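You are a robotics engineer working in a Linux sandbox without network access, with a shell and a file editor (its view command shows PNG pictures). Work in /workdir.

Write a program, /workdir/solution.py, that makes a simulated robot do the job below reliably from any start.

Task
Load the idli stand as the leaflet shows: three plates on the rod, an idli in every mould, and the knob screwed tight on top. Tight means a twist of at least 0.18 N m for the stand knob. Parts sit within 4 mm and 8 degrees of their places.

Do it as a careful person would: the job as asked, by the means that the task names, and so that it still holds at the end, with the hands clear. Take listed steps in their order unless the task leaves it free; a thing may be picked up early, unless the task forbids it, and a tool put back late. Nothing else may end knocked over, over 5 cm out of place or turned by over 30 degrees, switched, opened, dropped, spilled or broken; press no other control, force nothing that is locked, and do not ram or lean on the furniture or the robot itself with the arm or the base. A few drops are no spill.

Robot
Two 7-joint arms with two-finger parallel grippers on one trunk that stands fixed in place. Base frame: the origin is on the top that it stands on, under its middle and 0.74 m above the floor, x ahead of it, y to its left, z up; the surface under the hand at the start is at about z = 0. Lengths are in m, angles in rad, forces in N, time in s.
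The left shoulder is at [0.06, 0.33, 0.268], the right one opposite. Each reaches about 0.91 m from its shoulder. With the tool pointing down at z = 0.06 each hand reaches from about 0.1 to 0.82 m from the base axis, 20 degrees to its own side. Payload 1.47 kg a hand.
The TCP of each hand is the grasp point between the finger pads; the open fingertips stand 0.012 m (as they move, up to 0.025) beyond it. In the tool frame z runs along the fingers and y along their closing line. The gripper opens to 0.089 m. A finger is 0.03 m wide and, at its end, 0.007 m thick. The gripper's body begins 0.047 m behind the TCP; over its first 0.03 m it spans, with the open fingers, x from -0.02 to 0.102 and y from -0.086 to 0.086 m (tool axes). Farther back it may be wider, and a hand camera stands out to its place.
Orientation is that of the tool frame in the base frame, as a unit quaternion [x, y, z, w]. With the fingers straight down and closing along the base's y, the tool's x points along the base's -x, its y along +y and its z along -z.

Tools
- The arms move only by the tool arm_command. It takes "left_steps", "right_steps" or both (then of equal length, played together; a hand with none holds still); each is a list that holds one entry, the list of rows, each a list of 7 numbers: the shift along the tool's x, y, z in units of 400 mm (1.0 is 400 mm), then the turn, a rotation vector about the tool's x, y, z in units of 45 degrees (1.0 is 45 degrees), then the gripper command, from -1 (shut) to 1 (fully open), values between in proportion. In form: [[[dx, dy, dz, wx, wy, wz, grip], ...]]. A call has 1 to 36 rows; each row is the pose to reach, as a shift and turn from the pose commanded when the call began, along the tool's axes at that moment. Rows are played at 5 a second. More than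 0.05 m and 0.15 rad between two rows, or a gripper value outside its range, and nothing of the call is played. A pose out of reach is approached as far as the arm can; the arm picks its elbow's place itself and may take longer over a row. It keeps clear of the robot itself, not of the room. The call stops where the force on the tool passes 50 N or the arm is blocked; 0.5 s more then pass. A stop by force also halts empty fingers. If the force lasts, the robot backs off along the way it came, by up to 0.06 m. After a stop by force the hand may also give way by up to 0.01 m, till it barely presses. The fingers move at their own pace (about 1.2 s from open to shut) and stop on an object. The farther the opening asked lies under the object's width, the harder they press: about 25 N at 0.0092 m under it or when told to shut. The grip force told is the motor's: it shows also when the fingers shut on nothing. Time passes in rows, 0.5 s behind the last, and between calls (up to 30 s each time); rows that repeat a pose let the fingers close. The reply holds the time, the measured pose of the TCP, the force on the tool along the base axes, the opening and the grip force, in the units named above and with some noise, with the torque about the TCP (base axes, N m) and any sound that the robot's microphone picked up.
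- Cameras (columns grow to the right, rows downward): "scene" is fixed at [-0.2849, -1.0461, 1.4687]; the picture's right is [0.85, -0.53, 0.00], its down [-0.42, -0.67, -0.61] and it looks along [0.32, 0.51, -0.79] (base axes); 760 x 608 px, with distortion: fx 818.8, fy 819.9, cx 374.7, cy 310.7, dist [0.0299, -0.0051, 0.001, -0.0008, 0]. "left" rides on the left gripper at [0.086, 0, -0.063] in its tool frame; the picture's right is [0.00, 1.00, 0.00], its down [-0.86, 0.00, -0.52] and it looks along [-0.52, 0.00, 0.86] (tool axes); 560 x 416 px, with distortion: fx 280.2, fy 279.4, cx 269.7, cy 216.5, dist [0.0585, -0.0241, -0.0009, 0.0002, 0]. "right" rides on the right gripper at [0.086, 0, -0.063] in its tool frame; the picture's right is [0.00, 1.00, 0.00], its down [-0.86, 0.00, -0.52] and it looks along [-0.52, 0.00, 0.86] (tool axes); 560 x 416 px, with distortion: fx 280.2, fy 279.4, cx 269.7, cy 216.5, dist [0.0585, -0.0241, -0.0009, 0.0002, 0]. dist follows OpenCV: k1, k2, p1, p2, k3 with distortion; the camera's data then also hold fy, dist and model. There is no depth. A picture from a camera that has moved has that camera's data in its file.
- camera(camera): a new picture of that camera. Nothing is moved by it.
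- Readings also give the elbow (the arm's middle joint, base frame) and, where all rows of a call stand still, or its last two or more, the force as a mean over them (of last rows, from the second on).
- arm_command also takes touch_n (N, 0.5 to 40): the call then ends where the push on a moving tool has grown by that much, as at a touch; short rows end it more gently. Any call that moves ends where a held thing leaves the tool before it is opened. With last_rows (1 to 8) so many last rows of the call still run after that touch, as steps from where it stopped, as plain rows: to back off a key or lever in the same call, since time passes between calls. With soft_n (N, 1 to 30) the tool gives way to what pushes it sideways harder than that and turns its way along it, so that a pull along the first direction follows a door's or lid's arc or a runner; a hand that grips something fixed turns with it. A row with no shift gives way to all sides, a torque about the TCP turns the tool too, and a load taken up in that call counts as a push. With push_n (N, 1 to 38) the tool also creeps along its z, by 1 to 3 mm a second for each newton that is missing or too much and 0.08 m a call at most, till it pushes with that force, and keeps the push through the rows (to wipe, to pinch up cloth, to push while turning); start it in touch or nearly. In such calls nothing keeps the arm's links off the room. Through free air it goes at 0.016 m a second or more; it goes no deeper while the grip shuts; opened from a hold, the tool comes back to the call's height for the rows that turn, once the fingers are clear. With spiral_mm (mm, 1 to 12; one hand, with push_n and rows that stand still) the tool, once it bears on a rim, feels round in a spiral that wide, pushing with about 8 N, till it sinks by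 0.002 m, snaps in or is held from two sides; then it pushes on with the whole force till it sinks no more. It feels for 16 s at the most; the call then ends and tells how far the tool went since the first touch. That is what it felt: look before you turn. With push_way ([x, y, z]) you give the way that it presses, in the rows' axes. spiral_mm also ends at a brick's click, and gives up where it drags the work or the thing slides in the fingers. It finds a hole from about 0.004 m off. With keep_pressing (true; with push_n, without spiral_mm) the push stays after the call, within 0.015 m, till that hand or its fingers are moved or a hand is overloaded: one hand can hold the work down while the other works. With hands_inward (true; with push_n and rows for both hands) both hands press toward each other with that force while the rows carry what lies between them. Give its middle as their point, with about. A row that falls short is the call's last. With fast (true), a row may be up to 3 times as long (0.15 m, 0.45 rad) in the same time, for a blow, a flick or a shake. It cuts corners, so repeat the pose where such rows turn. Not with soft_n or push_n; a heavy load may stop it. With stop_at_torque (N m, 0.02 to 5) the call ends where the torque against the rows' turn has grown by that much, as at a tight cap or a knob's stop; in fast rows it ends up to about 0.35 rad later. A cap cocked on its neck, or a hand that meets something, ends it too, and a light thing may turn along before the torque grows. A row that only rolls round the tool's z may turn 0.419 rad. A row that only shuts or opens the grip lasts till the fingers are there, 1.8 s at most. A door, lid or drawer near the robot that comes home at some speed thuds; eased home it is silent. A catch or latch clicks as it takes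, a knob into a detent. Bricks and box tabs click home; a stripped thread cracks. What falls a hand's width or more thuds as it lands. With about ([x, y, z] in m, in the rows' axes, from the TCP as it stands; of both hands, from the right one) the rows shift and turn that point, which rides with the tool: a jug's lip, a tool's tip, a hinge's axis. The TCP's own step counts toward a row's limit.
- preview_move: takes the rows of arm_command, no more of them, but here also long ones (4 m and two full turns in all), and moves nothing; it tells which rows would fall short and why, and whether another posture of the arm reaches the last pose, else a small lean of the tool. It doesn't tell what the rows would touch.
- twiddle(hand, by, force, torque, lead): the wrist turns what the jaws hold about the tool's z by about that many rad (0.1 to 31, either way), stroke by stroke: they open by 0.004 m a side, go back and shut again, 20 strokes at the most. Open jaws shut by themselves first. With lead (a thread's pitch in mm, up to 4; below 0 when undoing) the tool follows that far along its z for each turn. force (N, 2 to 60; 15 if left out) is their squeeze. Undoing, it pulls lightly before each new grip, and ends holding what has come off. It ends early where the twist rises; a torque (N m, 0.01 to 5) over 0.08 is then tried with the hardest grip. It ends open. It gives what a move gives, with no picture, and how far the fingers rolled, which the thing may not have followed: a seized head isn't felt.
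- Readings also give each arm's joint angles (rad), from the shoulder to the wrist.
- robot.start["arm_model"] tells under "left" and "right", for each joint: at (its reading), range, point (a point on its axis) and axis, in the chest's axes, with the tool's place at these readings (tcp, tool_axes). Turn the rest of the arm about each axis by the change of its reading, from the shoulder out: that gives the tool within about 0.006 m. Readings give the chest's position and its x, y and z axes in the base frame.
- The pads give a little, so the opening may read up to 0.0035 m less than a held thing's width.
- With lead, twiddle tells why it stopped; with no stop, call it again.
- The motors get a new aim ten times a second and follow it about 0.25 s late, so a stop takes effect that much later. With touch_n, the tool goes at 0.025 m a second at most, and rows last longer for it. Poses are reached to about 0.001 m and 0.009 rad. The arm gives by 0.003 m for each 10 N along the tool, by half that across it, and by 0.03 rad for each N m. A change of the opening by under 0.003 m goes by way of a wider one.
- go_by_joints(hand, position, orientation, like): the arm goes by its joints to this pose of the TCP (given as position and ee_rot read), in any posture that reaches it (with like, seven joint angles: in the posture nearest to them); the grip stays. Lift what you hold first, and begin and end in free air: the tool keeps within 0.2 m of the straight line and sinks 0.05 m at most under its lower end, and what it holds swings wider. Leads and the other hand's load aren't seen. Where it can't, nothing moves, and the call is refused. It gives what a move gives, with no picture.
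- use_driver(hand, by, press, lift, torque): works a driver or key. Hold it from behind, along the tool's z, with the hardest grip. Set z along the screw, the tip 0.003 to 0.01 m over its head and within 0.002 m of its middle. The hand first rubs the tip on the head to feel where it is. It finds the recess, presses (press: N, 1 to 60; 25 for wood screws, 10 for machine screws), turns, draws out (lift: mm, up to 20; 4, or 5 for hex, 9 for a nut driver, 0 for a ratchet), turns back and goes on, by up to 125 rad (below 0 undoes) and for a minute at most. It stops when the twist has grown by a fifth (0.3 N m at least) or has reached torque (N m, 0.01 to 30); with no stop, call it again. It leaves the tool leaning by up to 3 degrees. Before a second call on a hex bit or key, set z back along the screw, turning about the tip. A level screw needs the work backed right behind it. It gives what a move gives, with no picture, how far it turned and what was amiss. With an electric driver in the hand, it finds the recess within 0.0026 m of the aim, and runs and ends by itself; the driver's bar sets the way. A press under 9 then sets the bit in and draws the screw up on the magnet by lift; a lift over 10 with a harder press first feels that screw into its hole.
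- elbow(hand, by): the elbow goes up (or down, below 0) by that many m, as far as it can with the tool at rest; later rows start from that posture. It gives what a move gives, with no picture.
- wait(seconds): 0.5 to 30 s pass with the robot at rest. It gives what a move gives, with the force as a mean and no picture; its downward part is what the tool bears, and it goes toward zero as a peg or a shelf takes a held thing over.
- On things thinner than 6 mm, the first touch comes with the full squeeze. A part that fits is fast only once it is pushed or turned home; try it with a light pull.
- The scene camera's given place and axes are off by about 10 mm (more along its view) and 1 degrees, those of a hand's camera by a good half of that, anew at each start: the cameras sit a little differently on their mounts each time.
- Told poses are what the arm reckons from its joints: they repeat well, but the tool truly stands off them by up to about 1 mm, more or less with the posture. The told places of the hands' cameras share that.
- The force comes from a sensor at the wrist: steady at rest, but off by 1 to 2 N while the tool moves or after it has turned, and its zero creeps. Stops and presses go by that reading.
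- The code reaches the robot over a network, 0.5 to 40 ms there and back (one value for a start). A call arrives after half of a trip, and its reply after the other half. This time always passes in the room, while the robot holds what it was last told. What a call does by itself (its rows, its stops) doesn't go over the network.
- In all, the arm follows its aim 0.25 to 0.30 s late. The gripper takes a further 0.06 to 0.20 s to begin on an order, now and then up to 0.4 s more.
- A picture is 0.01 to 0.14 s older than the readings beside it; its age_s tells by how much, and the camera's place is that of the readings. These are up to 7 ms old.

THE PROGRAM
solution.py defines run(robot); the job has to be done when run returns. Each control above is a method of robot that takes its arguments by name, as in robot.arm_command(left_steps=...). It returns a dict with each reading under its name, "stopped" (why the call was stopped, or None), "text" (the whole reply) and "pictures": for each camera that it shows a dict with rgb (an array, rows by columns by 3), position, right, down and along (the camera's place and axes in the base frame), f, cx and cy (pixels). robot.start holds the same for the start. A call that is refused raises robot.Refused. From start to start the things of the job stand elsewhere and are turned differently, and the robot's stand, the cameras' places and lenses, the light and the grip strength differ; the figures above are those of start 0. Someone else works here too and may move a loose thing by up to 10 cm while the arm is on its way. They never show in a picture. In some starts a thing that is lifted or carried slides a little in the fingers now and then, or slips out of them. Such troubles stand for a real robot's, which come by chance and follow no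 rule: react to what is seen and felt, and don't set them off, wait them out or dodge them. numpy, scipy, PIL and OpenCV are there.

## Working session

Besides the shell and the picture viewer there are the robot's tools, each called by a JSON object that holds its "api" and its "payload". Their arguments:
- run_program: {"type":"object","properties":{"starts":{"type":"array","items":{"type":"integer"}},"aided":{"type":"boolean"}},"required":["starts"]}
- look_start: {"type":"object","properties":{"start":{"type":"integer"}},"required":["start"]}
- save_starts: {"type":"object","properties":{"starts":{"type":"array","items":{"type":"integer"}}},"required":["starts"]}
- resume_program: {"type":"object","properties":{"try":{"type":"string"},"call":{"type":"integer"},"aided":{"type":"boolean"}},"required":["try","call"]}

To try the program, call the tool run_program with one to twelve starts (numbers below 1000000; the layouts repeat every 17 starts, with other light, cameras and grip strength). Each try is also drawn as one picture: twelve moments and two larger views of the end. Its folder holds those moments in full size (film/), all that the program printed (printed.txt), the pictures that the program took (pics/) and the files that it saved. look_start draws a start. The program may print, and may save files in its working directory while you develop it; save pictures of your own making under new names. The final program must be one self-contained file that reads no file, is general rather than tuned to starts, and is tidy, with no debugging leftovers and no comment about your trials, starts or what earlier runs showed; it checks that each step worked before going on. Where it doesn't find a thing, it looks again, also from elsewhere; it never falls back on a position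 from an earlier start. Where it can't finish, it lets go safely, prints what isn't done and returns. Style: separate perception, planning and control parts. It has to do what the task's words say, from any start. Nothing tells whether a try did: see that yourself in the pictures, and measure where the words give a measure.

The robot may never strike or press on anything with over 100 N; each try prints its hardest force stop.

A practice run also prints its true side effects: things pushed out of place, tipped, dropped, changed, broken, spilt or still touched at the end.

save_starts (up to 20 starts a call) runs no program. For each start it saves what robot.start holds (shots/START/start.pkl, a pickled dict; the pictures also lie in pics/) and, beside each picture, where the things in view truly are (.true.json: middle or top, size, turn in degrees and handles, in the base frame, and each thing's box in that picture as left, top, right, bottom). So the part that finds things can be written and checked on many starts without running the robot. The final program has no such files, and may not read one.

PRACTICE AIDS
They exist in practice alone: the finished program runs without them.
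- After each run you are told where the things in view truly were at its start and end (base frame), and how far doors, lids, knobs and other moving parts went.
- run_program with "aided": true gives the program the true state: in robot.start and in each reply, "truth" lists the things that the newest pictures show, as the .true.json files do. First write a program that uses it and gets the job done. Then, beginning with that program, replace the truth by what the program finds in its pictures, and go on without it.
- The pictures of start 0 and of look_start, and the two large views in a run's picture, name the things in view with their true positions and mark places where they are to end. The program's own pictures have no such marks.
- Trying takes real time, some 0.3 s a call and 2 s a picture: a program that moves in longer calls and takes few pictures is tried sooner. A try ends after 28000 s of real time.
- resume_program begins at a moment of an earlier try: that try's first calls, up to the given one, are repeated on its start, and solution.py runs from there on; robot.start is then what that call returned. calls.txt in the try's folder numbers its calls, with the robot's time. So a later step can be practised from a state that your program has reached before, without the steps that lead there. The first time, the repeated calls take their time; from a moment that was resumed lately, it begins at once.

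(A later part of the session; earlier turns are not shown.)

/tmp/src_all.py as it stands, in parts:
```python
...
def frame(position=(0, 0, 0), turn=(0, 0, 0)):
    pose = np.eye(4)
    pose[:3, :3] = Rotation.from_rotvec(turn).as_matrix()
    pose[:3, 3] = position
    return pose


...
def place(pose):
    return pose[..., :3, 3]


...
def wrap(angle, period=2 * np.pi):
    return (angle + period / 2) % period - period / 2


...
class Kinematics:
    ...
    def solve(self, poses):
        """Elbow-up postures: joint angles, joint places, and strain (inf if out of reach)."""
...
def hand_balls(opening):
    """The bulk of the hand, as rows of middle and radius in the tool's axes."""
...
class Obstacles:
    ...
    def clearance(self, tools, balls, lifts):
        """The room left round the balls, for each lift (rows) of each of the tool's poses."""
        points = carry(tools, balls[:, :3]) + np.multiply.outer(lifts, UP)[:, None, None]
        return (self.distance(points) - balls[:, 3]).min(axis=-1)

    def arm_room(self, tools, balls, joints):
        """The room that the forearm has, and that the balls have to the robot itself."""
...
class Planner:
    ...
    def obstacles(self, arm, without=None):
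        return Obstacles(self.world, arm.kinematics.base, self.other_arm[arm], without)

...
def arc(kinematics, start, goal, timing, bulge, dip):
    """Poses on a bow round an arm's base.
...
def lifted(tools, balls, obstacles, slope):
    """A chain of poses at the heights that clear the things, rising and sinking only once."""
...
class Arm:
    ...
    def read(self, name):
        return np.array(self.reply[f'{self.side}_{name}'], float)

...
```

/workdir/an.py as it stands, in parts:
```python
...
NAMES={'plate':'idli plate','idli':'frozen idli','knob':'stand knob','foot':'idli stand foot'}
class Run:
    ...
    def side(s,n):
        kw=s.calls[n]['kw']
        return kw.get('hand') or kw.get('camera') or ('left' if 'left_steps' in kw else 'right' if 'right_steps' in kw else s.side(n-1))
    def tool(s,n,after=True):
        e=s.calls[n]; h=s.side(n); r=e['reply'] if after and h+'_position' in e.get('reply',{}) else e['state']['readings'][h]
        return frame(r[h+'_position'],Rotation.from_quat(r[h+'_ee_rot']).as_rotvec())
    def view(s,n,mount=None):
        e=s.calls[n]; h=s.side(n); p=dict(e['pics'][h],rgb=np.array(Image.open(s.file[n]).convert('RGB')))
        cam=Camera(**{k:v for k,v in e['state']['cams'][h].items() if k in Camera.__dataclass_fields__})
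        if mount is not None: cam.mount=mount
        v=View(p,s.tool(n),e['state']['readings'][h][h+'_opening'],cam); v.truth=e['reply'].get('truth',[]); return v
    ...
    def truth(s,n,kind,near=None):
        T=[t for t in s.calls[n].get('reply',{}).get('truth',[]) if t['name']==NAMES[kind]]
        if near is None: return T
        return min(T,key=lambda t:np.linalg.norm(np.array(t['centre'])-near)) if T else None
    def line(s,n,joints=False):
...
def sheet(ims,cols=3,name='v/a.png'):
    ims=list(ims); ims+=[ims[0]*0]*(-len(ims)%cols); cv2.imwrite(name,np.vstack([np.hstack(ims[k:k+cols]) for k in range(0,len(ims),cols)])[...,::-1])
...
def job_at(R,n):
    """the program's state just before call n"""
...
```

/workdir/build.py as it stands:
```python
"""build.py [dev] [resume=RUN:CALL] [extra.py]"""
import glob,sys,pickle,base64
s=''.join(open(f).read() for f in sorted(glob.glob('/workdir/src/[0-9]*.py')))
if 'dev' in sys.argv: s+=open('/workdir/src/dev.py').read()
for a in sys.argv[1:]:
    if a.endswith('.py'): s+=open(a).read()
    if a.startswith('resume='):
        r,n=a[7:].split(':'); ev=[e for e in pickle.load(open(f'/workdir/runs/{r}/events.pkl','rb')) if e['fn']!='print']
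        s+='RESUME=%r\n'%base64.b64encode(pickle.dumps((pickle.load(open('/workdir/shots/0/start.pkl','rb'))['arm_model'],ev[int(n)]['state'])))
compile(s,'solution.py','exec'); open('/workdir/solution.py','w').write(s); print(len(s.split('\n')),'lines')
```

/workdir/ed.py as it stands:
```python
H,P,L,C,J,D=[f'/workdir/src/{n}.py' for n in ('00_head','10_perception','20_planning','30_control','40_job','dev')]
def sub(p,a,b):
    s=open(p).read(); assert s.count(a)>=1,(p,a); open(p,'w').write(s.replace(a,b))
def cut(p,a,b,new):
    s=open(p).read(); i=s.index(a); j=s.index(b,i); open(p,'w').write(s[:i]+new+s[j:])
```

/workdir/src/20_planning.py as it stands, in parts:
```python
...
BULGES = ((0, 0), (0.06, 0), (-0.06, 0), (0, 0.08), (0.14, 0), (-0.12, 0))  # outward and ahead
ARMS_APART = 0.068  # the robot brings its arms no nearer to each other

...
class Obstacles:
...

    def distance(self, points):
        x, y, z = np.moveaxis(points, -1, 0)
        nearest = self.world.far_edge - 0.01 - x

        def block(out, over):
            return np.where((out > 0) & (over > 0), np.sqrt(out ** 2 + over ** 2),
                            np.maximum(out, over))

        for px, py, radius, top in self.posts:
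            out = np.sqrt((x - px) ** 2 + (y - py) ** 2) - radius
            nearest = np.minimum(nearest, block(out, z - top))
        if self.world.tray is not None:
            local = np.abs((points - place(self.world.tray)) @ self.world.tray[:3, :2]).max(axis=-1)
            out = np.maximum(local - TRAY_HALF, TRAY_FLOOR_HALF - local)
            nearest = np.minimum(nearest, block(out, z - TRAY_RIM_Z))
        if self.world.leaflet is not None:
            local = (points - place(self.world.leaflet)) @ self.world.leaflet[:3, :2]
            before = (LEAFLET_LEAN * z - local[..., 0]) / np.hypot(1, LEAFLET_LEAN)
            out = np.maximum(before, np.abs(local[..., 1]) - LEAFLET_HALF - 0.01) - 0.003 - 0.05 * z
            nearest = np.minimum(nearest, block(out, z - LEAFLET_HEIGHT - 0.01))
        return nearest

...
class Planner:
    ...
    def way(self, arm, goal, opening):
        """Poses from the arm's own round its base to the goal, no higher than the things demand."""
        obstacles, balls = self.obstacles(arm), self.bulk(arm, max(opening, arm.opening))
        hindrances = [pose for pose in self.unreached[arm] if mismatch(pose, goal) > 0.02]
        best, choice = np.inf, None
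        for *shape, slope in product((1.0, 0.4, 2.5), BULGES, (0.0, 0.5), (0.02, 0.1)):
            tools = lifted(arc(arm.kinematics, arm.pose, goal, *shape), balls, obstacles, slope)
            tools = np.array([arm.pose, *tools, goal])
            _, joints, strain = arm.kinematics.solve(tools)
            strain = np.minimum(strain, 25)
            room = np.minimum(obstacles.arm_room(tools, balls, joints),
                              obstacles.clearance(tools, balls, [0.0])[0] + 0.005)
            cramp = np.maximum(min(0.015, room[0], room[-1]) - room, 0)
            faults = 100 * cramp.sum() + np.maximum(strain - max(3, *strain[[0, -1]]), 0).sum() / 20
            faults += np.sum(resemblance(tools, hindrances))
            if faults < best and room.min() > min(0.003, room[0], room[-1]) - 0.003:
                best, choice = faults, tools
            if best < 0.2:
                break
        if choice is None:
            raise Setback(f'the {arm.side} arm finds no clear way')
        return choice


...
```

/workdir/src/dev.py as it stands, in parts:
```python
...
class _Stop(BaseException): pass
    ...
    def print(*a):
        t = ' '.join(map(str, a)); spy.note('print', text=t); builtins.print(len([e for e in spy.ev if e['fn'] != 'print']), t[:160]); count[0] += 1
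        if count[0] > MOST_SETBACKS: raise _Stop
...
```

{"api": "run_program", "payload": {"starts": [148,145,151,152,153,154,155,156], "aided": true}}

```text
start 148: the program ran to its end; ended at 729 s after 380 calls; force stops 0; side effects: none; picture: runs/027_start148/film.png
truly, at the start (base frame, m): idli stand foot middle [0.35, -0.135, 0.072], turned 78.0 degrees; idli plate middle [0.231, 0.078, 0.019], turned -21.0 degrees; frozen idli middle [0.486, -0.204, 0.013], turned -101.0 degrees; frozen idli middle [0.286, -0.307, 0.017], turned 92.0 degrees; frozen idli middle [0.258, -0.588, 0.013], turned -73.0 degrees; idli plate middle [0.555, 0.094, 0.019], turned -90.0 degrees; frozen idli middle [0.368, -0.312, 0.017], turned -90.0 degrees; frozen idli middle [0.136, -0.462, 0.013], turned 78.0 degrees; frozen idli middle [0.409, -0.573, 0.013], turned 103.0 degrees; idli plate middle [0.394, 0.323, 0.019], turned 165.0 degrees; frozen idli middle [0.47, -0.367, 0.017], turned -41.0 degrees; frozen idli middle [0.392, -0.468, 0.017], turned 88.0 degrees; stand knob middle [0.481, -0.024, 0.015], turned 171.0 degrees; idli stand leaflet middle [0.663, -0.266, 0.133], turned -88.0 degrees; steel tray middle [0.368, -0.39, 0.005], turned -90.0 degrees
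truly, at the end (base frame, m): idli stand foot middle [0.351, -0.135, 0.072], turned 76.0 degrees; idli plate middle [0.351, -0.135, 0.039], turned -44.0 degrees; frozen idli middle [0.339, -0.089, 0.112], turned 74.0 degrees; frozen idli middle [0.319, -0.168, 0.036], turned 31.0 degrees; idli plate middle [0.351, -0.134, 0.077], turned -105.0 degrees; frozen idli middle [0.32, -0.168, 0.112], turned 164.0 degrees; frozen idli middle [0.364, -0.18, 0.074], turned 161.0 degrees; idli plate middle [0.351, -0.134, 0.115], turned 76.0 degrees; frozen idli middle [0.397, -0.145, 0.112], turned -174.0 degrees; frozen idli middle [0.396, -0.146, 0.036], turned -149.0 degrees; stand knob middle [0.351, -0.135, 0.149], turned 120.0 degrees; star die middle [0.318, 0.84, 0.026], turned -90.0 degrees; parts holder middle [0.358, 0.84, 0.02], turned -90.0 degrees; three hole die middle [0.308, 0.965, 0.029], turned -90.0 degrees; coarse die middle [0.248, 0.965, 0.029], turned -90.0 degrees; fine die middle [0.368, 0.965, 0.029], turned -90.0 degrees
378 The knob has taken 0.26 N m.
378 The stand is loaded and its knob is tight.

start 145: the program ran to its end; ended at 755 s after 409 calls; force stops 0; side effects: none; picture: runs/027_start145/film.png
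truly, at the start (base frame, m): idli stand foot middle [0.242, 0.007, 0.072], turned -97.0 degrees; idli plate middle [0.284, 0.193, 0.019], turned -93.0 degrees; frozen idli middle [0.354, -0.196, 0.017], turned 119.0 degrees; frozen idli middle [0.452, -0.218, 0.017], turned 105.0 degrees; frozen idli middle [0.211, -0.48, 0.013], turned 154.0 degrees; idli plate middle [0.498, 0.18, 0.019], turned -50.0 degrees; frozen idli middle [0.524, -0.31, 0.013], turned -2.0 degrees; frozen idli middle [0.503, -0.092, 0.013], turned -17.0 degrees; frozen idli middle [0.389, -0.449, 0.013], turned 29.0 degrees; idli plate middle [0.268, 0.472, 0.019], turned -158.0 degrees; frozen idli middle [0.122, -0.182, 0.013], turned 26.0 degrees; frozen idli middle [0.174, -0.28, 0.013], turned -99.0 degrees; frozen idli middle [0.514, -0.395, 0.015], turned -2.0 degrees; stand knob middle [0.378, -0.087, 0.015], turned 146.0 degrees; steel tray middle [0.368, -0.29, 0.005], turned -90.0 degrees; idli stand leaflet middle [0.667, -0.163, 0.133], turned -90.0 degrees
truly, at the end (base frame, m): idli stand foot middle [0.242, 0.004, 0.072], turned -100.0 degrees; idli plate middle [0.242, 0.004, 0.077], turned 80.0 degrees; frozen idli middle [0.288, -0.004, 0.074], turned 145.0 degrees; frozen idli middle [0.196, 0.012, 0.112], turned 113.0 degrees; idli plate middle [0.241, 0.004, 0.115], turned -100.0 degrees; idli plate middle [0.242, 0.004, 0.039], turned 141.0 degrees; frozen idli middle [0.257, -0.041, 0.112], turned 23.0 degrees; frozen idli middle [0.272, 0.04, 0.112], turned -73.0 degrees; frozen idli middle [0.211, -0.033, 0.074], turned 66.0 degrees; stand knob middle [0.242, 0.004, 0.149], turned 128.0 degrees
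194 idli 3 of plate 2: the fingers met something on the way down to the idli
407 The knob has taken 0.30 N m.
407 The stand is loaded and its knob is tight.

start 151: the program ran to its end; ended at 778 s after 402 calls; force stops 0; side effects: none; picture: runs/027_start151/film.png
truly, at the start (base frame, m): idli stand foot middle [0.169, 0.067, 0.072], turned 35.0 degrees; idli plate middle [0.307, 0.323, 0.019], turned -90.0 degrees; frozen idli middle [0.339, 0.17, 0.013], turned 11.0 degrees; frozen idli middle [0.107, -0.217, 0.013], turned 91.0 degrees; frozen idli middle [0.2, -0.28, 0.013], turned -123.0 degrees; idli plate middle [0.534, 0.272, 0.019], turned -168.0 degrees; frozen idli middle [0.348, -0.275, 0.017], turned 83.0 degrees; frozen idli middle [0.261, -0.375, 0.013], turned -73.0 degrees; frozen idli middle [0.289, -0.167, 0.017], turned -29.0 degrees; idli plate middle [0.332, 0.57, 0.019], turned 22.0 degrees; frozen idli middle [0.409, 0.028, 0.013], turned -111.0 degrees; frozen idli middle [0.404, -0.379, 0.013], turned 169.0 degrees; frozen idli middle [0.469, -0.111, 0.017], turned 63.0 degrees; stand knob middle [0.506, 0.119, 0.015], turned 49.0 degrees; steel tray middle [0.368, -0.19, 0.005], turned -90.0 degrees; idli stand leaflet middle [0.654, -0.06, 0.133], turned -89.0 degrees
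truly, at the end (base frame, m): idli stand foot middle [0.174, 0.065, 0.072], turned 32.0 degrees; idli plate middle [0.174, 0.065, 0.077], turned -148.0 degrees; frozen idli middle [0.128, 0.063, 0.036], turned 144.0 degrees; frozen idli middle [0.128, 0.064, 0.112], turned 42.0 degrees; frozen idli middle [0.197, 0.107, 0.112], turned -79.0 degrees; idli plate middle [0.174, 0.065, 0.115], turned 152.0 degrees; frozen idli middle [0.2, 0.026, 0.112], turned 28.0 degrees; idli plate middle [0.174, 0.066, 0.039], turned -88.0 degrees; frozen idli middle [0.199, 0.026, 0.036], turned -63.0 degrees; frozen idli middle [0.151, 0.022, 0.074], turned 30.0 degrees; stand knob middle [0.174, 0.065, 0.149], turned 37.0 degrees
87 idli 1 of plate 1: the fingers did not shut on the idli
400 The knob has taken 0.30 N m.
400 The stand is loaded and its knob is tight.

start 152: the program ran to its end; ended at 700 s after 381 calls; force stops 0; side effects: none; picture: runs/027_start152/film.png
truly, at the start (base frame, m): idli stand foot middle [0.289, -0.002, 0.072], turned -86.0 degrees; idli plate middle [0.195, 0.191, 0.019], turned -93.0 degrees; frozen idli middle [0.29, -0.29, 0.017], turned -90.0 degrees; frozen idli middle [0.467, -0.127, 0.013], turned -101.0 degrees; idli plate middle [0.499, 0.189, 0.019], turned -42.0 degrees; frozen idli middle [0.161, -0.096, 0.013], turned -116.0 degrees; frozen idli middle [0.371, -0.474, 0.013], turned -75.0 degrees; frozen idli middle [0.143, -0.245, 0.013], turned 41.0 degrees; idli plate middle [0.387, 0.464, 0.019], turned 146.0 degrees; frozen idli middle [0.515, -0.039, 0.013], turned -179.0 degrees; frozen idli middle [0.297, -0.124, 0.013], turned 72.0 degrees; frozen idli middle [0.514, -0.309, 0.015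], turned 27.0 degrees; stand knob middle [0.41, 0.026, 0.015], turned -53.0 degrees; steel tray middle [0.368, -0.29, 0.005], turned -90.0 degrees; idli stand leaflet middle [0.662, -0.15, 0.133], turned -90.0 degrees
truly, at the end (base frame, m): idli stand foot middle [0.289, -0.001, 0.072], turned -87.0 degrees; idli plate middle [0.289, -0.001, 0.115], turned -87.0 degrees; frozen idli middle [0.311, 0.042, 0.112], turned -177.0 degrees; frozen idli middle [0.268, -0.044, 0.074], turned -117.0 degrees; idli plate middle [0.289, -0.001, 0.039], turned -87.0 degrees; frozen idli middle [0.242, -0.003, 0.036], turned -47.0 degrees; frozen idli middle [0.243, -0.003, 0.112], turned 24.0 degrees; idli plate middle [0.289, -0.001, 0.077], turned 92.0 degrees; frozen idli middle [0.315, -0.042, 0.112], turned 129.0 degrees; stand knob middle [0.289, -0.001, 0.149], turned -98.0 degrees; star die middle [0.318, 0.94, 0.026], turned -90.0 degrees; parts holder middle [0.358, 0.94, 0.02], turned -90.0 degrees
379 The knob has taken 0.29 N m.
379 The stand is loaded and its knob is tight.

start 153: the program ran to its end; ended at 727 s after 385 calls; force stops 0; side effects: none; picture: runs/027_start153/film.png
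truly, at the start (base frame, m): idli stand foot middle [0.268, -0.02, 0.072], turned -90.0 degrees; idli plate middle [0.208, 0.181, 0.019], turned -87.0 degrees; frozen idli middle [0.303, -0.144, 0.015], turned -125.0 degrees; frozen idli middle [0.222, -0.345, 0.017], turned -17.0 degrees; frozen idli middle [0.121, -0.448, 0.013], turned -23.0 degrees; idli plate middle [0.501, 0.182, 0.019], turned -34.0 degrees; frozen idli middle [0.402, -0.497, 0.013], turned -97.0 degrees; frozen idli middle [0.112, -0.091, 0.013], turned 107.0 degrees; frozen idli middle [0.282, -0.486, 0.013], turned 162.0 degrees; idli plate middle [0.332, 0.44, 0.019], turned 45.0 degrees; frozen idli middle [0.268, -0.246, 0.017], turned 95.0 degrees; frozen idli middle [0.358, -0.252, 0.017], turned -118.0 degrees; frozen idli middle [0.396, -0.368, 0.017], turned -90.0 degrees; stand knob middle [0.426, -0.087, 0.015], turned -158.0 degrees; idli stand leaflet middle [0.603, -0.165, 0.133], turned -92.0 degrees
truly, at the end (base frame, m): idli stand foot middle [0.269, -0.018, 0.072], turned -92.0 degrees; idli plate middle [0.269, -0.018, 0.115], turned -92.0 degrees; frozen idli middle [0.248, 0.025, 0.074], turned -97.0 degrees; frozen idli middle [0.295, 0.023, 0.112], turned 42.0 degrees; frozen idli middle [0.222, -0.016, 0.112], turned 50.0 degrees; idli plate middle [0.27, -0.018, 0.039], turned -92.0 degrees; idli plate middle [0.269, -0.018, 0.077], turned -32.0 degrees; frozen idli middle [0.244, -0.059, 0.074], turned 93.0 degrees; frozen idli middle [0.293, -0.059, 0.112], turned -47.0 degrees; stand knob middle [0.269, -0.018, 0.149], turned 175.0 degrees; parts holder middle [0.308, 0.94, 0.02], turned -90.0 degrees
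383 The knob has taken 0.28 N m.
383 The stand is loaded and its knob is tight.

start 154: the program ran to its end; ended at 735 s after 382 calls; force stops 0; side effects: none; picture: runs/027_start154/film.png
truly, at the start (base frame, m): idli stand foot middle [0.289, -0.169, 0.072], turned 96.0 degrees; idli plate middle [0.167, 0.077, 0.019], turned -107.0 degrees; frozen idli middle [0.182, -0.458, 0.013], turned 47.0 degrees; frozen idli middle [0.316, -0.435, 0.017], turned 0.0 degrees; frozen idli middle [0.44, -0.391, 0.017], turned 114.0 degrees; idli plate middle [0.483, 0.119, 0.019], turned -83.0 degrees; frozen idli middle [0.3, -0.303, 0.017], turned 130.0 degrees; frozen idli middle [0.224, -0.569, 0.013], turned 141.0 degrees; idli plate middle [0.471, 0.337, 0.019], turned -90.0 degrees; frozen idli middle [0.446, -0.312, 0.017], turned -90.0 degrees; frozen idli middle [0.421, -0.172, 0.013], turned -89.0 degrees; frozen idli middle [0.443, -0.605, 0.013], turned 112.0 degrees; stand knob middle [0.507, -0.205, 0.015], turned 17.0 degrees; steel tray middle [0.368, -0.39, 0.005], turned -90.0 degrees; idli stand leaflet middle [0.674, -0.253, 0.133], turned -91.0 degrees
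truly, at the end (base frame, m): idli stand foot middle [0.289, -0.168, 0.072], turned 93.0 degrees; idli plate middle [0.29, -0.168, 0.077], turned 153.0 degrees; frozen idli middle [0.269, -0.211, 0.112], turned 135.0 degrees; frozen idli middle [0.315, -0.206, 0.074], turned 42.0 degrees; idli plate middle [0.29, -0.168, 0.039], turned -147.0 degrees; frozen idli middle [0.244, -0.17, 0.074], turned -156.0 degrees; frozen idli middle [0.265, -0.128, 0.112], turned 161.0 degrees; frozen idli middle [0.268, -0.21, 0.036], turned 139.0 degrees; idli plate middle [0.29, -0.168, 0.115], turned -28.0 degrees; frozen idli middle [0.337, -0.166, 0.112], turned -108.0 degrees; frozen idli middle [0.335, -0.165, 0.036], turned 117.0 degrees; stand knob middle [0.289, -0.168, 0.149], turned -12.0 degrees; star die middle [0.318, 0.84, 0.026], turned -90.0 degrees; parts holder middle [0.358, 0.84, 0.02], turned -90.0 degrees; three hole die middle [0.308, 0.965, 0.029], turned -90.0 degrees; fine die middle [0.368, 0.965, 0.029], turned -90.0 degrees
380 The knob has taken 0.31 N m.
380 The stand is loaded and its knob is tight.

start 155: the program ran to its end; ended at 790 s after 398 calls; force stops 0; side effects: none; picture: runs/027_start155/film.png
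truly, at the start (base frame, m): idli stand foot middle [0.18, 0.037, 0.072], turned 144.0 degrees; idli plate middle [0.248, 0.24, 0.019], turned -81.0 degrees; frozen idli middle [0.126, -0.2, 0.013], turned -70.0 degrees; frozen idli middle [0.186, -0.328, 0.015], turned 49.0 degrees; frozen idli middle [0.217, -0.418, 0.013], turned -165.0 degrees; idli plate middle [0.556, 0.323, 0.019], turned -147.0 degrees; frozen idli middle [0.381, -0.012, 0.013], turned -44.0 degrees; frozen idli middle [0.267, -0.214, 0.017], turned -90.0 degrees; frozen idli middle [0.33, -0.293, 0.017], turned -87.0 degrees; idli plate middle [0.16, 0.481, 0.019], turned 175.0 degrees; frozen idli middle [0.434, -0.431, 0.013], turned -22.0 degrees; frozen idli middle [0.404, -0.211, 0.017], turned -87.0 degrees; frozen idli middle [0.408, -0.289, 0.017], turned -87.0 degrees; stand knob middle [0.393, 0.084, 0.015], turned 7.0 degrees; idli stand leaflet middle [0.616, -0.101, 0.133], turned -89.0 degrees; steel tray middle [0.327, -0.215, 0.005], turned -87.0 degrees
truly, at the end (base frame, m): idli stand foot middle [0.181, 0.038, 0.072], turned 139.0 degrees; idli plate middle [0.181, 0.038, 0.077], turned -161.0 degrees; frozen idli middle [0.214, 0.074, 0.112], turned -63.0 degrees; frozen idli middle [0.197, -0.006, 0.112], turned 119.0 degrees; frozen idli middle [0.15, 0.002, 0.074], turned 70.0 degrees; idli plate middle [0.181, 0.038, 0.039], turned 139.0 degrees; frozen idli middle [0.135, 0.047, 0.036], turned -140.0 degrees; idli plate middle [0.182, 0.038, 0.115], turned 18.0 degrees; frozen idli middle [0.136, 0.049, 0.112], turned -33.0 degrees; stand knob middle [0.181, 0.038, 0.149], turned -38.0 degrees; star die middle [0.268, 0.99, 0.026], turned -90.0 degrees
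396 The knob has taken 0.28 N m.
396 The stand is loaded and its knob is tight.

start 156: the program ran to its end; ended at 757 s after 384 calls; force stops 0; side effects: none; picture: runs/027_start156/film.png
truly, at the start (base frame, m): idli stand foot middle [0.336, 0.055, 0.072], turned 29.0 degrees; idli plate middle [0.281, 0.284, 0.019], turned -83.0 degrees; frozen idli middle [0.161, 0.142, 0.013], turned -171.0 degrees; frozen idli middle [0.382, -0.394, 0.013], turned 119.0 degrees; frozen idli middle [0.269, -0.249, 0.017], turned -30.0 degrees; idli plate middle [0.526, 0.289, 0.019], turned -38.0 degrees; frozen idli middle [0.273, -0.096, 0.017], turned -137.0 degrees; frozen idli middle [0.421, -0.231, 0.017], turned 45.0 degrees; frozen idli middle [0.518, -0.353, 0.013], turned -43.0 degrees; idli plate middle [0.308, 0.568, 0.019], turned -35.0 degrees; frozen idli middle [0.435, -0.09, 0.017], turned 15.0 degrees; frozen idli middle [0.518, -0.212, 0.014], turned -89.0 degrees; frozen idli middle [0.263, -0.397, 0.013], turned 176.0 degrees; stand knob middle [0.512, 0.047, 0.015], turned -7.0 degrees; steel tray middle [0.37, -0.184, 0.005], turned -89.0 degrees; idli stand leaflet middle [0.662, -0.05, 0.133], turned -90.0 degrees
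truly, at the end (base frame, m): idli stand foot middle [0.34, 0.059, 0.072], turned 24.0 degrees; idli plate middle [0.34, 0.06, 0.077], turned -157.0 degrees; frozen idli middle [0.358, 0.018, 0.036], turned -41.0 degrees; idli plate middle [0.34, 0.06, 0.115], turned -97.0 degrees; frozen idli middle [0.387, 0.054, 0.074], turned 52.0 degrees; idli plate middle [0.34, 0.059, 0.039], turned -96.0 degrees; frozen idli middle [0.357, 0.016, 0.112], turned 9.0 degrees; frozen idli middle [0.293, 0.066, 0.112], turned -94.0 degrees; frozen idli middle [0.37, 0.097, 0.112], turned -117.0 degrees; stand knob middle [0.34, 0.059, 0.149], turned -35.0 degrees
382 The knob has taken 0.27 N m.
382 The stand is loaded and its knob is tight.
```

```bash
cd /workdir; python3 an.py 026_start148 17 26 | cut -c1-120; python3 an.py 027_start148 17 26| cut -c1-120; python3 an.py 027_start145 188 196| cut -c1-120; cat > t26.py <<'E'
"""things that jumped while not held"""
from an import *
for d in sorted(glob.glob('runs/%s*/events.pkl'%sys.argv[1])):
    R=Run(d.split('/')[1]); seen=[]; out=[]
    for n in R.cams:
        st=R.calls[n]['state']['stand']
        for t in R.calls[n]['reply'].get('truth',[]):
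            c=np.array(t['centre'])
            if t['name'] not in NAMES.values() and t['name']!='steel tray' or (c[2]>.025 and 'foot' not in t['name']): continue
            if not any(k==t['name'] and np.linalg.norm(c-p)<.012 for k,p in seen):
                if n>19: out.append((n,t['name'][-5:],c[:2].round(3).tolist()))
                seen.append((t['name'],c))
    print(d.split('/')[1],out)
E
python3 t26.py 02[67]; wc -l /tmp/mc_?.txt; grep -h -v ' 4.6$' /tmp/mc_?.txt
```

```text
17 L look/look_at_load PIC
18 L survey/travel t36 p339.0,616.9,399.9 h45/-17 o88.8 F1,-0,0 Mz0.05
19 L travel/raise_elbow t37 p339.2,616.8,399.6 h46/-17 o88.8 F1,-1,-0 Mz0.08
20 L look/look_at_load PIC
21 L park/travel t40 p283.9,720.2,380.6 h60/-3 o88.8 F1,-0,0 Mz0.04
22 R calibrate/travel t46 p237.6,59.9,160.9 h-75/-0 o88.8 F1,-1,0 Mz0.04
23 R look/look_at_load PIC
24 R calibrate/travel t50 p267.3,102.7,207.2 h30/-0 o88.8 F1,-2,0 Mz0.05
25 R look/look_at_load PIC
26 R calibrate/travel t53 p241.6,31.9,156.2 h105/-26 o88.8 F0,-2,0 Mz0.02
17 L look/look_at_load PIC
18 L survey/travel t35 p338.1,617.1,399.9 h46/-17 o88.8 F1,-1,0 Mz0.07
19 L look/look_at_load PIC
20 L park/travel t38 p284.3,720.2,379.1 h60/-3 o88.8 F0,-1,-0 Mz0.04
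21 R calibrate/travel t44 p233.2,59.3,160.6 h-75/-0 o88.8 F1,-2,0 Mz0.04
22 R look/look_at_load PIC
23 R calibrate/travel t48 p266.3,103.5,208.0 h30/-0 o88.8 F1,-2,0 Mz0.05
24 R look/look_at_load PIC
25 R calibrate/travel t52 p242.1,32.2,156.2 h105/-26 o88.8 F0,-2,0 Mz0.03
26 R look/look_at_load PIC
188 R seat_idli/rise_to t358 p289.5,0.2,196.0 h30/-0 o66.4 F0,-0,0 Mz0.00
189 R inspect/travel t363 p294.3,4.2,192.8 h180/-26 o88.9 F-1,0,-4 Mz0.01
190 R seat_idli/inspect PIC
191 R confirm/travel t367 p525.0,-309.2,100.5 h165/-0 o70.0 F0,-0,-4 Mz-0.01
192 R look/look_at_load PIC
193 R take/travel t369 p524.0,-309.4,101.7 h165/0 o70.0 F-0,-1,-4 Mz0.00
194 R take/lower t372 p524.4,-309.7,43.5 h165/0 o70.0 F0,1,2 Mz0.00 STOP touch
   >> idli 3 of plate 2: the fingers met something on the way down to the idli
195 R empty_hand/rise_to t373 p523.6,-310.3,99.7 h165/0 o70.0 F-0,0,0 Mz0.00
196 R survey/travel t378 p481.6,-327.3,400.2 h8/-24 o88.9 F0,1,5 Mz-0.04
026_start140 []
026_start143 [(50, 'plate', [0.546, 0.158]), (65, ' tray', [0.368, -0.49])]
026_start144 [(50, 'plate', [0.375, 0.461]), (238, ' foot', [0.338, -0.027])]
026_start145 []
026_start146 []
026_start147 []
026_start148 [(23, ' foot', [0.306, -0.186]), (50, ' tray', [0.368, -0.39])]
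026_start149 []
027_start145 [(198, ' idli', [0.536, -0.352])]
027_start148 [(50, ' tray', [0.368, -0.39])]
027_start151 [(91, ' idli', [0.489, -0.399])]
027_start152 []
027_start153 []
027_start154 []
027_start155 []
027_start156 []
   89 /tmp/mc_i.txt
   51 /tmp/mc_k.txt
   43 /tmp/mc_p.txt
  183 total
```

```bash
cd /workdir; cat > t27.py <<'E'
"""where the foot moves or turns"""
from an import *
for d in sorted(glob.glob('runs/%s*/events.pkl'%sys.argv[1])):
    R=Run(d.split('/')[1]); last=None; out=[]
    for n in R.cams:
        for t in R.truth(n,'foot'):
            c=np.array(t['centre']); y=t['yaw']
            if last is not None and (np.linalg.norm(c-last[0])>.0025 or abs(wrap(y-last[1],360))>3):
                out.append(f"{last[2]}-{n} {R.calls[n-1]['stack'][-4:][0]}/{R.line(n-1).split()[2]} {np.linalg.norm(c-last[0])*1e3:.0f}mm {wrap(y-last[1],360):.0f}d")
            last=c,y,n
    print(d.split('/')[1],'; '.join(out))
E
python3 t27.py 02[567]
```

```text
025_start138 
025_start139 
025_start140 348-403 wind_back/wind_back/roll 1mm -5d
025_start141 
025_start142 
025_start143 
025_start144 
025_start150 
026_start140 317-372 wind_back/wind_back/roll 1mm -6d
026_start143 356-411 wind_back/wind_back/roll 2mm -7d
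026_start144 236-238 glide/look_before/travel 18mm 4d
026_start145 337-343 lower/feel_for_rod/lower 3mm 0d; 376-382 glide/rise_to/_check_arrival 3mm 0d
026_start146 
026_start147 315-370 wind_back/wind_back/roll 1mm -4d
026_start148 20-23 glide/calibrate/travel 67mm -1d
026_start149 
027_start145 
027_start148 
027_start151 
027_start152 
027_start153 
027_start154 
027_start155 
027_start156 311-366 wind_back/wind_back/roll 1mm -4d
```

```bash
cd /workdir; python3 an.py 026_start144 233 241 j | cut -c1-170; cat > /tmp/a.py <<'E'
from an import *
for name in ('026_start143','026_start146'):
    R=Run(name); print([(n,t['yaw']) for n in R.cams for t in R.truth(n,'foot')][::3])
R=Run('026_start144'); j=job_at(R,237); arm=j.active
e=R.calls[237]; rows=np.array(e['kw']['right_steps'][0]); T0=R.tool(237,False)
T=np.array([T0@frame(r[:3]*.4,r[3:6]*np.pi/4) for r in rows]); ob=j.planner.obstacles(arm); B=hand_balls(.089); q,Jn,c=arm.kinematics.solve(T)
for t,cl,ar,qq in zip(T,ob.clearance(T,B,[0.])[0],ob.arm_room(T,B,Jn),q): print((place(t)*1e3).round(),np.degrees(np.arctan2(t[0,1],-t[1,1])).round(),round(cl*1e3),round(ar*1e3),qq)
print(e['reply']['text'][:300] if 'text' in e['reply'] else '')
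sheet([R.view(236).rgb.astype(np.uint8),R.view(238).rgb.astype(np.uint8)],2)
E
python3 -c "import sys; sys.path.insert(0,'.'); exec(open('/tmp/a.py').read())"
```

```text
233 R release/set_fingers t469 p345.3,6.1,92.2 h120/-0 o66.4 F-0,0,0 Mz0.00 q0.42,0.13,0.45,2.33,-0.08,0.69,-1.18
234 R seat_idli/rise_to t470 p345.2,6.3,195.3 h120/-0 o66.4 F0,0,0 Mz-0.01 q0.40,-0.07,0.45,2.21,0.04,0.99,-1.26
235 R inspect/travel t473 p320.1,-86.5,194.1 h60/-25 o88.8 F-0,-0,-0 Mz-0.02 q0.38,-0.66,0.35,2.83,0.65,0.60,-0.81
236 R seat_idli/inspect PIC
237 R look_before/travel t477 p232.1,203.4,118.9 h-165/-31 o40.0 F-0,-0,-0 Mz-0.01 q0.86,0.73,0.34,1.37,0.19,1.42,-2.31
238 R look/look_at_load PIC
239 R take/travel t479 p233.0,204.8,118.0 h-165/-31 o40.0 F0,-0,-0 Mz-0.01 q0.86,0.74,0.34,1.36,0.19,1.42,-2.31
240 R take/lower t483 p233.3,204.5,42.4 h-165/-31 o40.0 F0,0,0 Mz0.01 q0.87,0.85,0.34,1.40,0.16,1.28,-2.34
241 R take/set_fingers t484 p233.3,204.4,42.5 h-165/-31 o17.5 F0,0,0 Mz0.02 q0.87,0.84,0.33,1.41,0.16,1.27,-2.34
[(6, 15.0), (14, 15.0), (22, 15.0), (29, 15.0), (35, 15.0), (45, 15.0), (55, 15.0), (62, 15.0), (72, 15.0), (82, 15.0), (93, 15.0), (101, 15.0), (109, 15.0), (119, 15.0), (135, 15.0), (145, 15.0), (161, 15.0), (170, 15.0), (183, 15.0), (193, 15.0), (210, 15.0), (221, 15.0), (237, 15.0), (246, 15.0), (259, 15.0), (270, 15.0), (286, 15.0), (298, 15.0), (313, 15.0), (327, 15.0), (344, 15.0), (411, 8.0)]
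[(6, -88.0), (14, -88.0), (23, -88.0), (29, -88.0), (36, -88.0), (47, -88.0), (57, -88.0), (68, -88.0), (74, -88.0), (81, -88.0), (91, -88.0), (102, -88.0), (116, -88.0), (128, -88.0), (141, -88.0), (151, -88.0), (166, -88.0), (177, -88.0), (192, -88.0), (202, -88.0), (218, -88.0), (227, -88.0), (240, -88.0), (253, -88.0), (268, -88.0), (278, -88.0), (295, -88.0), (365, -89.0)]
[321. -70. 194.] 68.0 54 181 [ 0.77 -0.57 -0.05  2.81  0.33  0.52 -0.72]
[322. -54. 174.] 76.0 29 191 [ 0.82 -0.46 -0.07  2.78  0.47  0.47 -0.96]
[322. -37. 163.] 84.0 15 206 [ 0.84 -0.36 -0.08  2.72  0.58  0.48 -1.18]
[320. -21. 163.] 92.0 20 218 [ 0.85 -0.29 -0.08  2.65  0.64  0.54 -1.34]
[319.  -4. 143.] 99.0 34 201 [ 0.86 -0.18 -0.08  2.59  0.73  0.56 -1.55]
[316.  14. 133.] 107.0 29 186 [ 0.87 -0.09 -0.07  2.52  0.77  0.61 -1.69]
[313.  31. 133.] 115.0 31 181 [ 0.86 -0.03 -0.06  2.44  0.75  0.69 -1.79]
[308.  48. 118.] 123.0 21 163 [ 0.87  0.07 -0.05  2.37  0.76  0.73 -1.91]
[303.  66. 118.] 131.0 35 157 [ 0.87  0.13 -0.03  2.28  0.72  0.81 -1.98]
[298.  83. 118.] 139.0 41 141 [ 0.89  0.19 -0.02  2.19  0.68  0.88 -2.04]
[291. 101. 118.] 147.0 49 126 [ 0.91  0.26 -0.02  2.09  0.64  0.96 -2.1 ]
[283. 118. 118.] 155.0 60 110 [ 0.93  0.33 -0.02  1.99  0.6   1.04 -2.16]
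[275. 135. 118.] 163.0 72 95 [ 0.96  0.4  -0.02  1.88  0.56  1.12 -2.22]
[266. 153. 118.] 171.0 73 80 [ 0.99  0.47 -0.02  1.76  0.52  1.2  -2.27]
[256. 170. 118.] 179.0 67 65 [ 1.03  0.54 -0.02  1.64  0.48  1.28 -2.33]
[245. 187. 118.] -173.0 67 50 [ 1.07  0.63 -0.02  1.51  0.44  1.37 -2.38]
[233. 203. 118.] -165.0 72 29 [ 1.11  0.71 -0.03  1.36  0.41  1.47 -2.44]
[233. 203. 118.] -165.0 72 29 [ 1.11  0.71 -0.03  1.36  0.41  1.47 -2.44]
time_s: 477.4
left_position: [0.2838, 0.7208, 0.379]
left_ee_rot: [0.865, 0.501, 0.02, -0.013]
left_contact_force: [-1.1, -0.2, 0.6]
left_moment: [0.04, -0.14, 0.04]
left_opening: 0.0888
left_gripper_force: 0.0
left_joint angles: [-0.799, -0.126, -0.229, 1.754, -0.035, 1.464, 0.028]
left_elbow: [0.0
```

```bash
cd /workdir; cat > /tmp/a.py <<'E'
from an import *
for d in sorted(glob.glob('runs/02[67]*/events.pkl')):
    R=Run(d.split('/')[1]); N=[n for n in R.calls if 'tighten' in R.calls[n]['stack']]
    if not N: continue
    h=R.side(N[0]); print(d.split('/')[1],h[0],'G%.0f'%R.calls[N[1]]['reply'][h+'_gripper_force'],' '.join('%.0f/%.0f'%(R.calls[n]['reply'][h+'_moment'][2]*100,R.calls[n]['reply'][h+'_contact_force'][2]) for n in N))
    for nm in ('idli stand leaflet','steel tray'):
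        C=np.array([t['centre'] for n in R.cams for t in R.calls[n]['reply'].get('truth',[]) if t['name']==nm])
        if np.ptp(C,axis=0).max()>.0015: print('   MOVED',nm,np.ptp(C,axis=0)*1e3)
E
python3 -c "import sys; sys.path.insert(0,'.'); exec(open('/tmp/a.py').read())"
```

```text
026_start140 l G28 -4/0 -1/16 11/14 9/15 13/15 16/13 19/13 18/14 20/13 21/12 17/14 35/13 30/11 6/0 0/0
026_start143 r G25 -7/0 4/16 15/14 19/14 16/14 22/14 25/14 29/14 30/14 27/14 28/10 16/12 25/9 34/9 25/9 17/8 4/0 -1/-0
026_start144 l G28 4/1 -4/23 10/22 14/22 12/22 16/19 16/19 19/18 22/18 24/18 25/17 2/0 2/0 -1/-0 4/20 32/18 32/16 3/1 0/-0
026_start145 l G27 -1/1 -1/15 14/14 11/12 19/13 18/13 21/13 22/12 26/12 31/12 7/-0 1/0
026_start146 r G28 1/0 1/15 12/14 14/15 15/14 17/14 20/14 22/13 15/13 28/13 25/11 26/12 28/11 24/9 22/10 25/9 25/9 31/8 23/8 -2/-1 0/-0
026_start147 l G28 -1/0 -2/19 12/17 17/17 18/17 18/17 21/16 21/16 26/17 33/14 0/0 0/-0
026_start149 r G28 0/0 -1/13 9/14 10/14 12/14 12/14 15/13 17/14 14/13 19/13 23/13 26/14 30/13 2/0 1/0
027_start145 r G27 3/0 2/14 12/15 12/15 15/15 18/15 19/15 20/15 22/15 26/15 32/15 24/15 33/15 -2/2 0/2
027_start148 r G26 5/1 0/15 10/14 12/14 12/14 15/14 15/14 15/14 20/14 22/13 28/13 28/13 4/0 2/0
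027_start151 r G22 -1/0 -1/14 9/14 11/14 12/14 14/13 16/14 18/13 22/12 21/12 24/12 29/12 31/10 10/-0 -1/-0
027_start152 r G24 5/0 2/14 10/14 11/14 13/14 13/14 15/14 18/14 20/14 22/12 25/11 24/11 29/10 31/10 33/10 5/1 1/0
027_start153 r G28 0/1 -1/16 11/15 9/15 15/15 14/15 11/15 19/11 19/11 25/11 23/11 25/12 29/10 36/10 6/0 1/0
027_start154 r G22 -5/0 -1/16 12/15 14/15 15/15 18/15 21/15 23/13 25/13 31/13 31/13 -1/-1 0/-1
027_start155 r G28 3/0 2/15 12/14 14/14 15/14 18/14 18/14 20/14 24/14 29/14 30/14 32/13 8/0 0/0
027_start156 r G28 1/0 1/13 10/13 11/13 13/13 13/14 20/14 17/14 22/14 20/14 28/14 28/13 7/1 0/1
```

```bash
cd /workdir; cat > /tmp/e.py <<'E'
from ed import *
sub(L,'''    def distance(self, points):
''','''    def widened(self, berth):
        wide = copy.copy(self)
        wide.posts = [(x, y, radius + berth, top + berth) for x, y, radius, top in self.posts]
        return wide

    def distance(self, points):
''')
sub(L,'''            tools = lifted(arc(arm.kinematics, arm.pose, goal, *shape), balls, obstacles, slope)
''','''            tools = lifted(arc(arm.kinematics, arm.pose, goal, *shape), balls,
                           obstacles.widened(CORNER_CUT), slope)
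''')
sub(L,'''ARMS_APART = ''','''CORNER_CUT = 0.02  # how far inside a bend of its way a quick hand may pass
ARMS_APART = ''')
E
PYTHONPATH=. python3 /tmp/e.py; python3 build.py dev; wc -l /tmp/mc_?.txt; grep -h -v ' 4.6$' /tmp/mc_?.txt; export OMP_NUM_THREADS=1 OPENBLAS_NUM_THREADS=1; (python3 t_plan.py 0 1 2 3 4 5 6 7 8 > /tmp/p1.txt &) ; python3 t_plan.py 9 10 11 12 13 14 15 16 > /tmp/p2.txt; sleep 20; cat /tmp/p1.txt /tmp/p2.txt | wc -l; grep -h -E 'SETBACK|!|J[0-9]' /tmp/p1.txt /tmp/p2.txt; sed -n '/^def slide_outline/,/^def find_held(/p' src/10_perception.py | tail -n +19
```

```text
2258 lines
   89 /tmp/mc_i.txt
   51 /tmp/mc_k.txt
   43 /tmp/mc_p.txt
  183 total
17
    return shifted(pose, shifts[strength[np.arange(len(points)), index].sum(axis=1).argmax()])


def find_edges(view, kind, pose, reach):
    """Finds the edges near an expected outline.

    Gives which of its points are in view, and a function that tells by how many pixels the
    outline at some pose misses each of these edges.
    """
    points, pixels, across, steps, strength, seen = trace_edges(view, kind, pose, reach)
    rows, peak = np.arange(len(points)), strength[:, 1:-1].argmax(axis=1) + 1
    before, at, after = (strength[rows, peak + k] for k in (-1, 0, 1))
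    found = seen & (at > 3) & (at >= before) & (at >= after)
    edges = pixels + across * (steps[peak] + 0.5 * vertex(before, at, after))[:, None]
    return seen, lambda trial: ((view.project(carry(trial, points)) - edges) * across).sum(1)[found]


def fit_outline(view, kind, guess, freedom, search=0.008, vents=((), ())):
    """Fits a part's pose to the edges near its expected outline, and to its vent holes."""
    pose = slide_outline(view, kind, guess, search, 1.5 * freedom[2]) if search else guess
    free = np.flatnonzero(freedom)
    state = np.r_[place(pose) - place(guess), 0, 0, 0][free] / freedom[free]
    holes, spots = VENTS[list(vents[0])], np.reshape(vents[1], (-1, 2))

    def posed(values):
        change = np.zeros(6)
        change[free] = values * freedom[free]
        return shifted(turned(guess, change[3:]), change[:3])

    for reach in (4, 3, 2):
        seen, off_edge = find_edges(view, kind, pose, reach)

        def misses(values):
            trial = posed(values)
            return np.r_[off_edge(trial), 2 * (view.project(carry(trial, holes)) - spots).ravel()]

        for _ in range(4):
            miss = misses(state)
            slope = np.array([misses(state + 1e-3 * way) - miss for way in np.eye(len(free))]) * 1e3
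            weighted = slope / (1 + (miss / (0.3 * reach)) ** 2)
            state = state - np.linalg.solve(weighted @ slope.T + np.eye(len(free)),
                                            weighted @ miss + state)
        pose = posed(state)
    on_edge = np.abs(off_edge(pose)) < 1.0
    return Fit(pose, seen.mean(), on_edge.sum() / max(seen.sum(), 1), vents)


def match_vents(view, pose):
    """Turns a plate about its axis to fit the vent holes; gives that pose and the holes found."""
    scale = view.focal[0] / np.linalg.norm(place(pose) - place(view.pose))
    specks = view.specks(0.0018 * scale)
    rim = np.float32(view.project(carry(pose, circle(0.066, MOULD_FLOOR_Z, 24))))
    specks = specks[[cv2.pointPolygonTest(rim, tuple(map(float, s)), False) > 0 for s in specks]]
    if len(specks) < 4:
        return pose, ((), ())
    spins = np.radians(np.arange(-60, 60, 1.0))
    poses = np.array([pose @ frame(turn=UP * spin) for spin in spins])
    offsets = specks - view.project(carry(poses, VENTS))[:, :, None]
    nearest = np.linalg.norm(offsets, axis=-1).min(axis=2)
    best = np.exp(-(nearest / (0.002 * scale)) ** 2).sum(axis=1).argmax()
    which, pixels = [], []
    for mould, offset in enumerate(offsets[best].reshape(3, 6, -1, 2)):
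        shifts = offset[np.linalg.norm(offset, axis=-1) < 0.004 * scale]
        if len(shifts):
            apart = np.linalg.norm(offset - shifts[:, None, None], axis=-1)
            hits = apart.min(axis=2) < max(0.0006 * scale, 1.0)
            shift = hits.sum(axis=1).argmax()
            if hits[shift].sum() >= 4:
                which += list(6 * mould + np.flatnonzero(hits[shift]))
                pixels += list(specks[apart[shift].argmin(axis=1)[hits[shift]]])
    return (poses[best], (which, pixels)) if len(which) >= 5 else (pose, ((), ()))


def fit_plate(view, guess, freedom, search=0.008):
    """A plate's pose from its rim and, where they show, its vent holes, which give its turn."""
    rim = fit_outline(view, PLATE, guess, freedom * [1, 1, 1, 1, 1, 0], search)
    pose, vents = match_vents(view, rim.pose)
    if not len(vents[0]):
        return rim
    return fit_outline(view, PLATE, pose, freedom + [0, 0, 0, 0, 0, 0.2], 0, vents)


def fit_foot(view, guess, search=0.008):
    """The foot's pose from its ring, and its turn from the spokes."""
    fit = fit_outline(view, FOOT, guess, slack(0.02, view.height_doubt), search)
    view.hide(carry(fit.pose, ROD_HULL), 2)
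    spins = np.radians(np.arange(0, 120, 1.0))
    ways = radial(spins[:, None] + THIRD * np.arange(3))
    points = ways[:, :, None] * np.linspace(0.02, 0.052, 12)[:, None] + UP * RING_Z
    cover, _ = view.share(view.pale, points.reshape(len(spins), -1, 3) + place(fit.pose))
    if cover.max() - cover.min() < 0.4:
        return Fit(fit.pose, fit.in_view, 0.0)
    weights = np.maximum(cover - 0.6 * cover.max(), 0)
    spoke = np.angle(weights @ np.exp(3j * spins)) / 3
    spin = wrap(spoke - yaw(guess), THIRD)
    return Fit(turned(fit.pose, UP * spin), fit.in_view, fit.match)


def table_grid(middle, reach, z, cell):
    ticks = np.arange(-reach, reach, cell)
    xs, ys = np.meshgrid(middle[0] + ticks, middle[1] + ticks, indexing='ij')
    return np.stack([xs, ys, np.full_like(xs, z)], axis=-1)


def likely_places(view, kind, z, cell=0.0025):
    """Poses at height `z` where a patch of the part's colour and size lies on the bare table."""
    eye, ahead = place(view.pose), view.pose[:3, 2]
    grid = table_grid(eye + ahead * eye[2], 1.15 * eye[2], z + kind.widest_z, cell)
    pixels = view.project(grid)
    seen = view.sample(view.seen, pixels)

    def cover(image, radii):
        ticks = np.arange(-int(radii[1] / cell) - 1, int(radii[1] / cell) + 2) * cell
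        distance = np.hypot(*np.meshgrid(ticks, ticks))
        ring = np.float32((distance >= radii[0]) & (distance <= radii[1]))
        in_view, covered = (cv2.filter2D(layer, -1, ring / ring.sum(), borderType=0)
                            for layer in (seen, seen * view.sample(image, pixels)))
        return covered / np.maximum(in_view, 0.5)

    body = cover(view.plain if kind is KNOB else view.pale, kind.body)
    surround = cover(view.bare, kind.surround)
    score = cv2.GaussianBlur(2 * body + surround, (0, 0), 1.0)
    peaks = ((score == ndimage.maximum_filter(score, int(kind.body[1] / cell) | 1))
             & (body > 0.7) & (surround > 0.3)
             & (np.linalg.norm(grid[..., :2], axis=-1) > MAST_FOOT_RADIUS))
    order = np.argsort(-score[peaks])[:16]
    return [frame([*point[:2], z]) for point in grid[peaks][order]]


def has_dark_rim(view, pose):
    """The knob's top may shine, but it is black all round."""
    outline = KNOB.outline(place(relative(pose, view.pose)))[0]
    return view.share(view.pale, carry(pose, 0.88 * outline + 0.12 * outline.mean(axis=0)))[0] < 0.45


def find_upturned_knob(view, guess):
    """The pose of a knob that stands on its top near the guess, from its black hole; or None."""
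    grid = table_grid(place(guess), 0.016, place(guess)[2] + KNOB_HEIGHT, 0.001).reshape(-1, 1, 3)
    grey = np.log(view.smooth.mean(axis=2) + 10)
    face = view.sample(grey * view.seen, view.project(grid + circle(2 * ROD_RADIUS, 0, 12)))
    hole = view.sample(grey, view.project(grid + circle(ROD_RADIUS / 2, 0, 6)))
    blackness = face.min(axis=1) - hole.mean(axis=1)
    pose = frame(grid[blackness.argmax(), 0], (np.pi, 0, 0))
    if blackness.max() > 0.55 and fit_outline(view, KNOB, pose, slack(0.002), 0).good():
        return pose
    return None


def find_leaning(view, kind, guess, match):
    """The pose of a part that leans on something or lies on its side near the guess; or None."""
    leans, rise = LEANING[kind]
    sight, freedom = place(view.pose) - place(guess), slack(0.02, max(0.002, rise * 0.7), 0.1, 0.2)
    raised = shifted(guess, sight * rise / sight[2])
    seeds = [turned(raised, lean, place(raised) + UP * kind.widest_z) for lean in leans]
    fits = [fit_outline(view, kind, seed, freedom, 0.005 + kind.body[1] / 5) for seed in seeds]
    fits = [fit for fit in fits if fit.whole(match) and fit.pose[2, 3] > guess[2, 3] - 0.004]
    if kind is PLATE:  # its rim fits two leans; the vent holes tell which is true
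        fits = [fit_plate(view, fit.pose, freedom, 0) for fit in fits]
    if not fits:
        return None
    pose = max(fits, key=lambda fit: fit.evidence).pose
    return frame(place(pose)) if kind is IDLI else pose


def find_upset(view, kind, guess, level):
    """The pose of a part near the guess if it doesn't stand as `level` has it; else None."""
    pose = find_upturned_knob(view, guess) if kind is KNOB else None
    free, _ = view.share(view.bare, carry(guess, circle(np.mean(kind.surround), kind.widest_z, 24)))
    if pose is None and view.calibrated and free > 0.6 and level.in_view > 0.55 and level.match < 0.85:
        return find_leaning(view, kind, guess, max(0.75, level.match + 0.1))
    return pose


def find_loose(view, kind, guess, may_be_upset):
    """The pose of a part that lies about at the guess; None if there is none."""
    if kind is KNOB and not has_dark_rim(view, guess):
        return None
    level = fit_outline(view, kind, guess, slack(0.02, view.height_doubt))
    pose = find_upset(view, kind, guess, level) if may_be_upset else None
    if pose is None and level.whole(0.7) and (kind is not KNOB or has_dark_rim(view, level.pose)):
        pose = frame([*place(level.pose)[:2], place(guess)[2]])
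        return fit_plate(view, pose, slack(0.02), 0).pose if kind is PLATE else pose
    return pose


def solve_mount(sightings, height):
    """A camera's mount, from its own fingers and one level plate in several views.

    None if the views don't agree.
    """
    if len(sightings) < 3:
        return None
    first = sightings[0][1].pose
    spread = np.array([0.005] * 3 + [0.02] * 3)

    def misses(values):
        plate = frame([*values[6:8], height], UP * values[8])
        for view, fit in sightings:
            view.set_mount(values[:6])
            same_mould = frame(turn=UP * THIRD * np.round((yaw(fit.pose) - yaw(first)) / THIRD))
            yield view.project(carry(plate @ same_mould, VENTS[fit.vents[0]])) - fit.vents[1]

    def residuals(values):
        return np.concatenate([*(miss.ravel() for miss in misses(values)), values[:6] / spread,
                               *(2 * off_edge(view.tool) for view, off_edge in fingers)])

    values, fingers = np.r_[np.zeros(6), place(first)[:2], yaw(first)], []
    for reach in (7, 3, 2):
        values = least_squares(residuals, values, loss='soft_l1', x_scale=0.001).x
        worst = max(np.median(np.linalg.norm(miss, axis=1)) for miss in misses(values))
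        fingers = [(view, find_edges(view, FINGERS, view.tool, reach)[1]) for view, _ in sightings]
    return values[:6] if worst < 2.0 else None


def find_held_plate(view, guess):
    """A held plate's pose; it may have tipped about the pads since it was last seen."""
    pads, freedom = carry(guess, [UP * GRIPS[PLATE].height])[0], slack(0.004, 0.004, 0.1)
    for tip in sorted(np.linspace(-1, 1, 15), key=abs):
        fit = fit_plate(view, turned(guess, tip * view.tool[:3, 1], pads), freedom)
        if len(fit.vents[0]):
            fit = fit_plate(view, fit_plate(view, fit.pose, freedom).pose, freedom)
        if len(fit.vents[0]) and fit.evidence > 0.95:
            return fit.pose
    raise Setback('the plate does not show in the hand')


def find_held(view, kind, guess):
```

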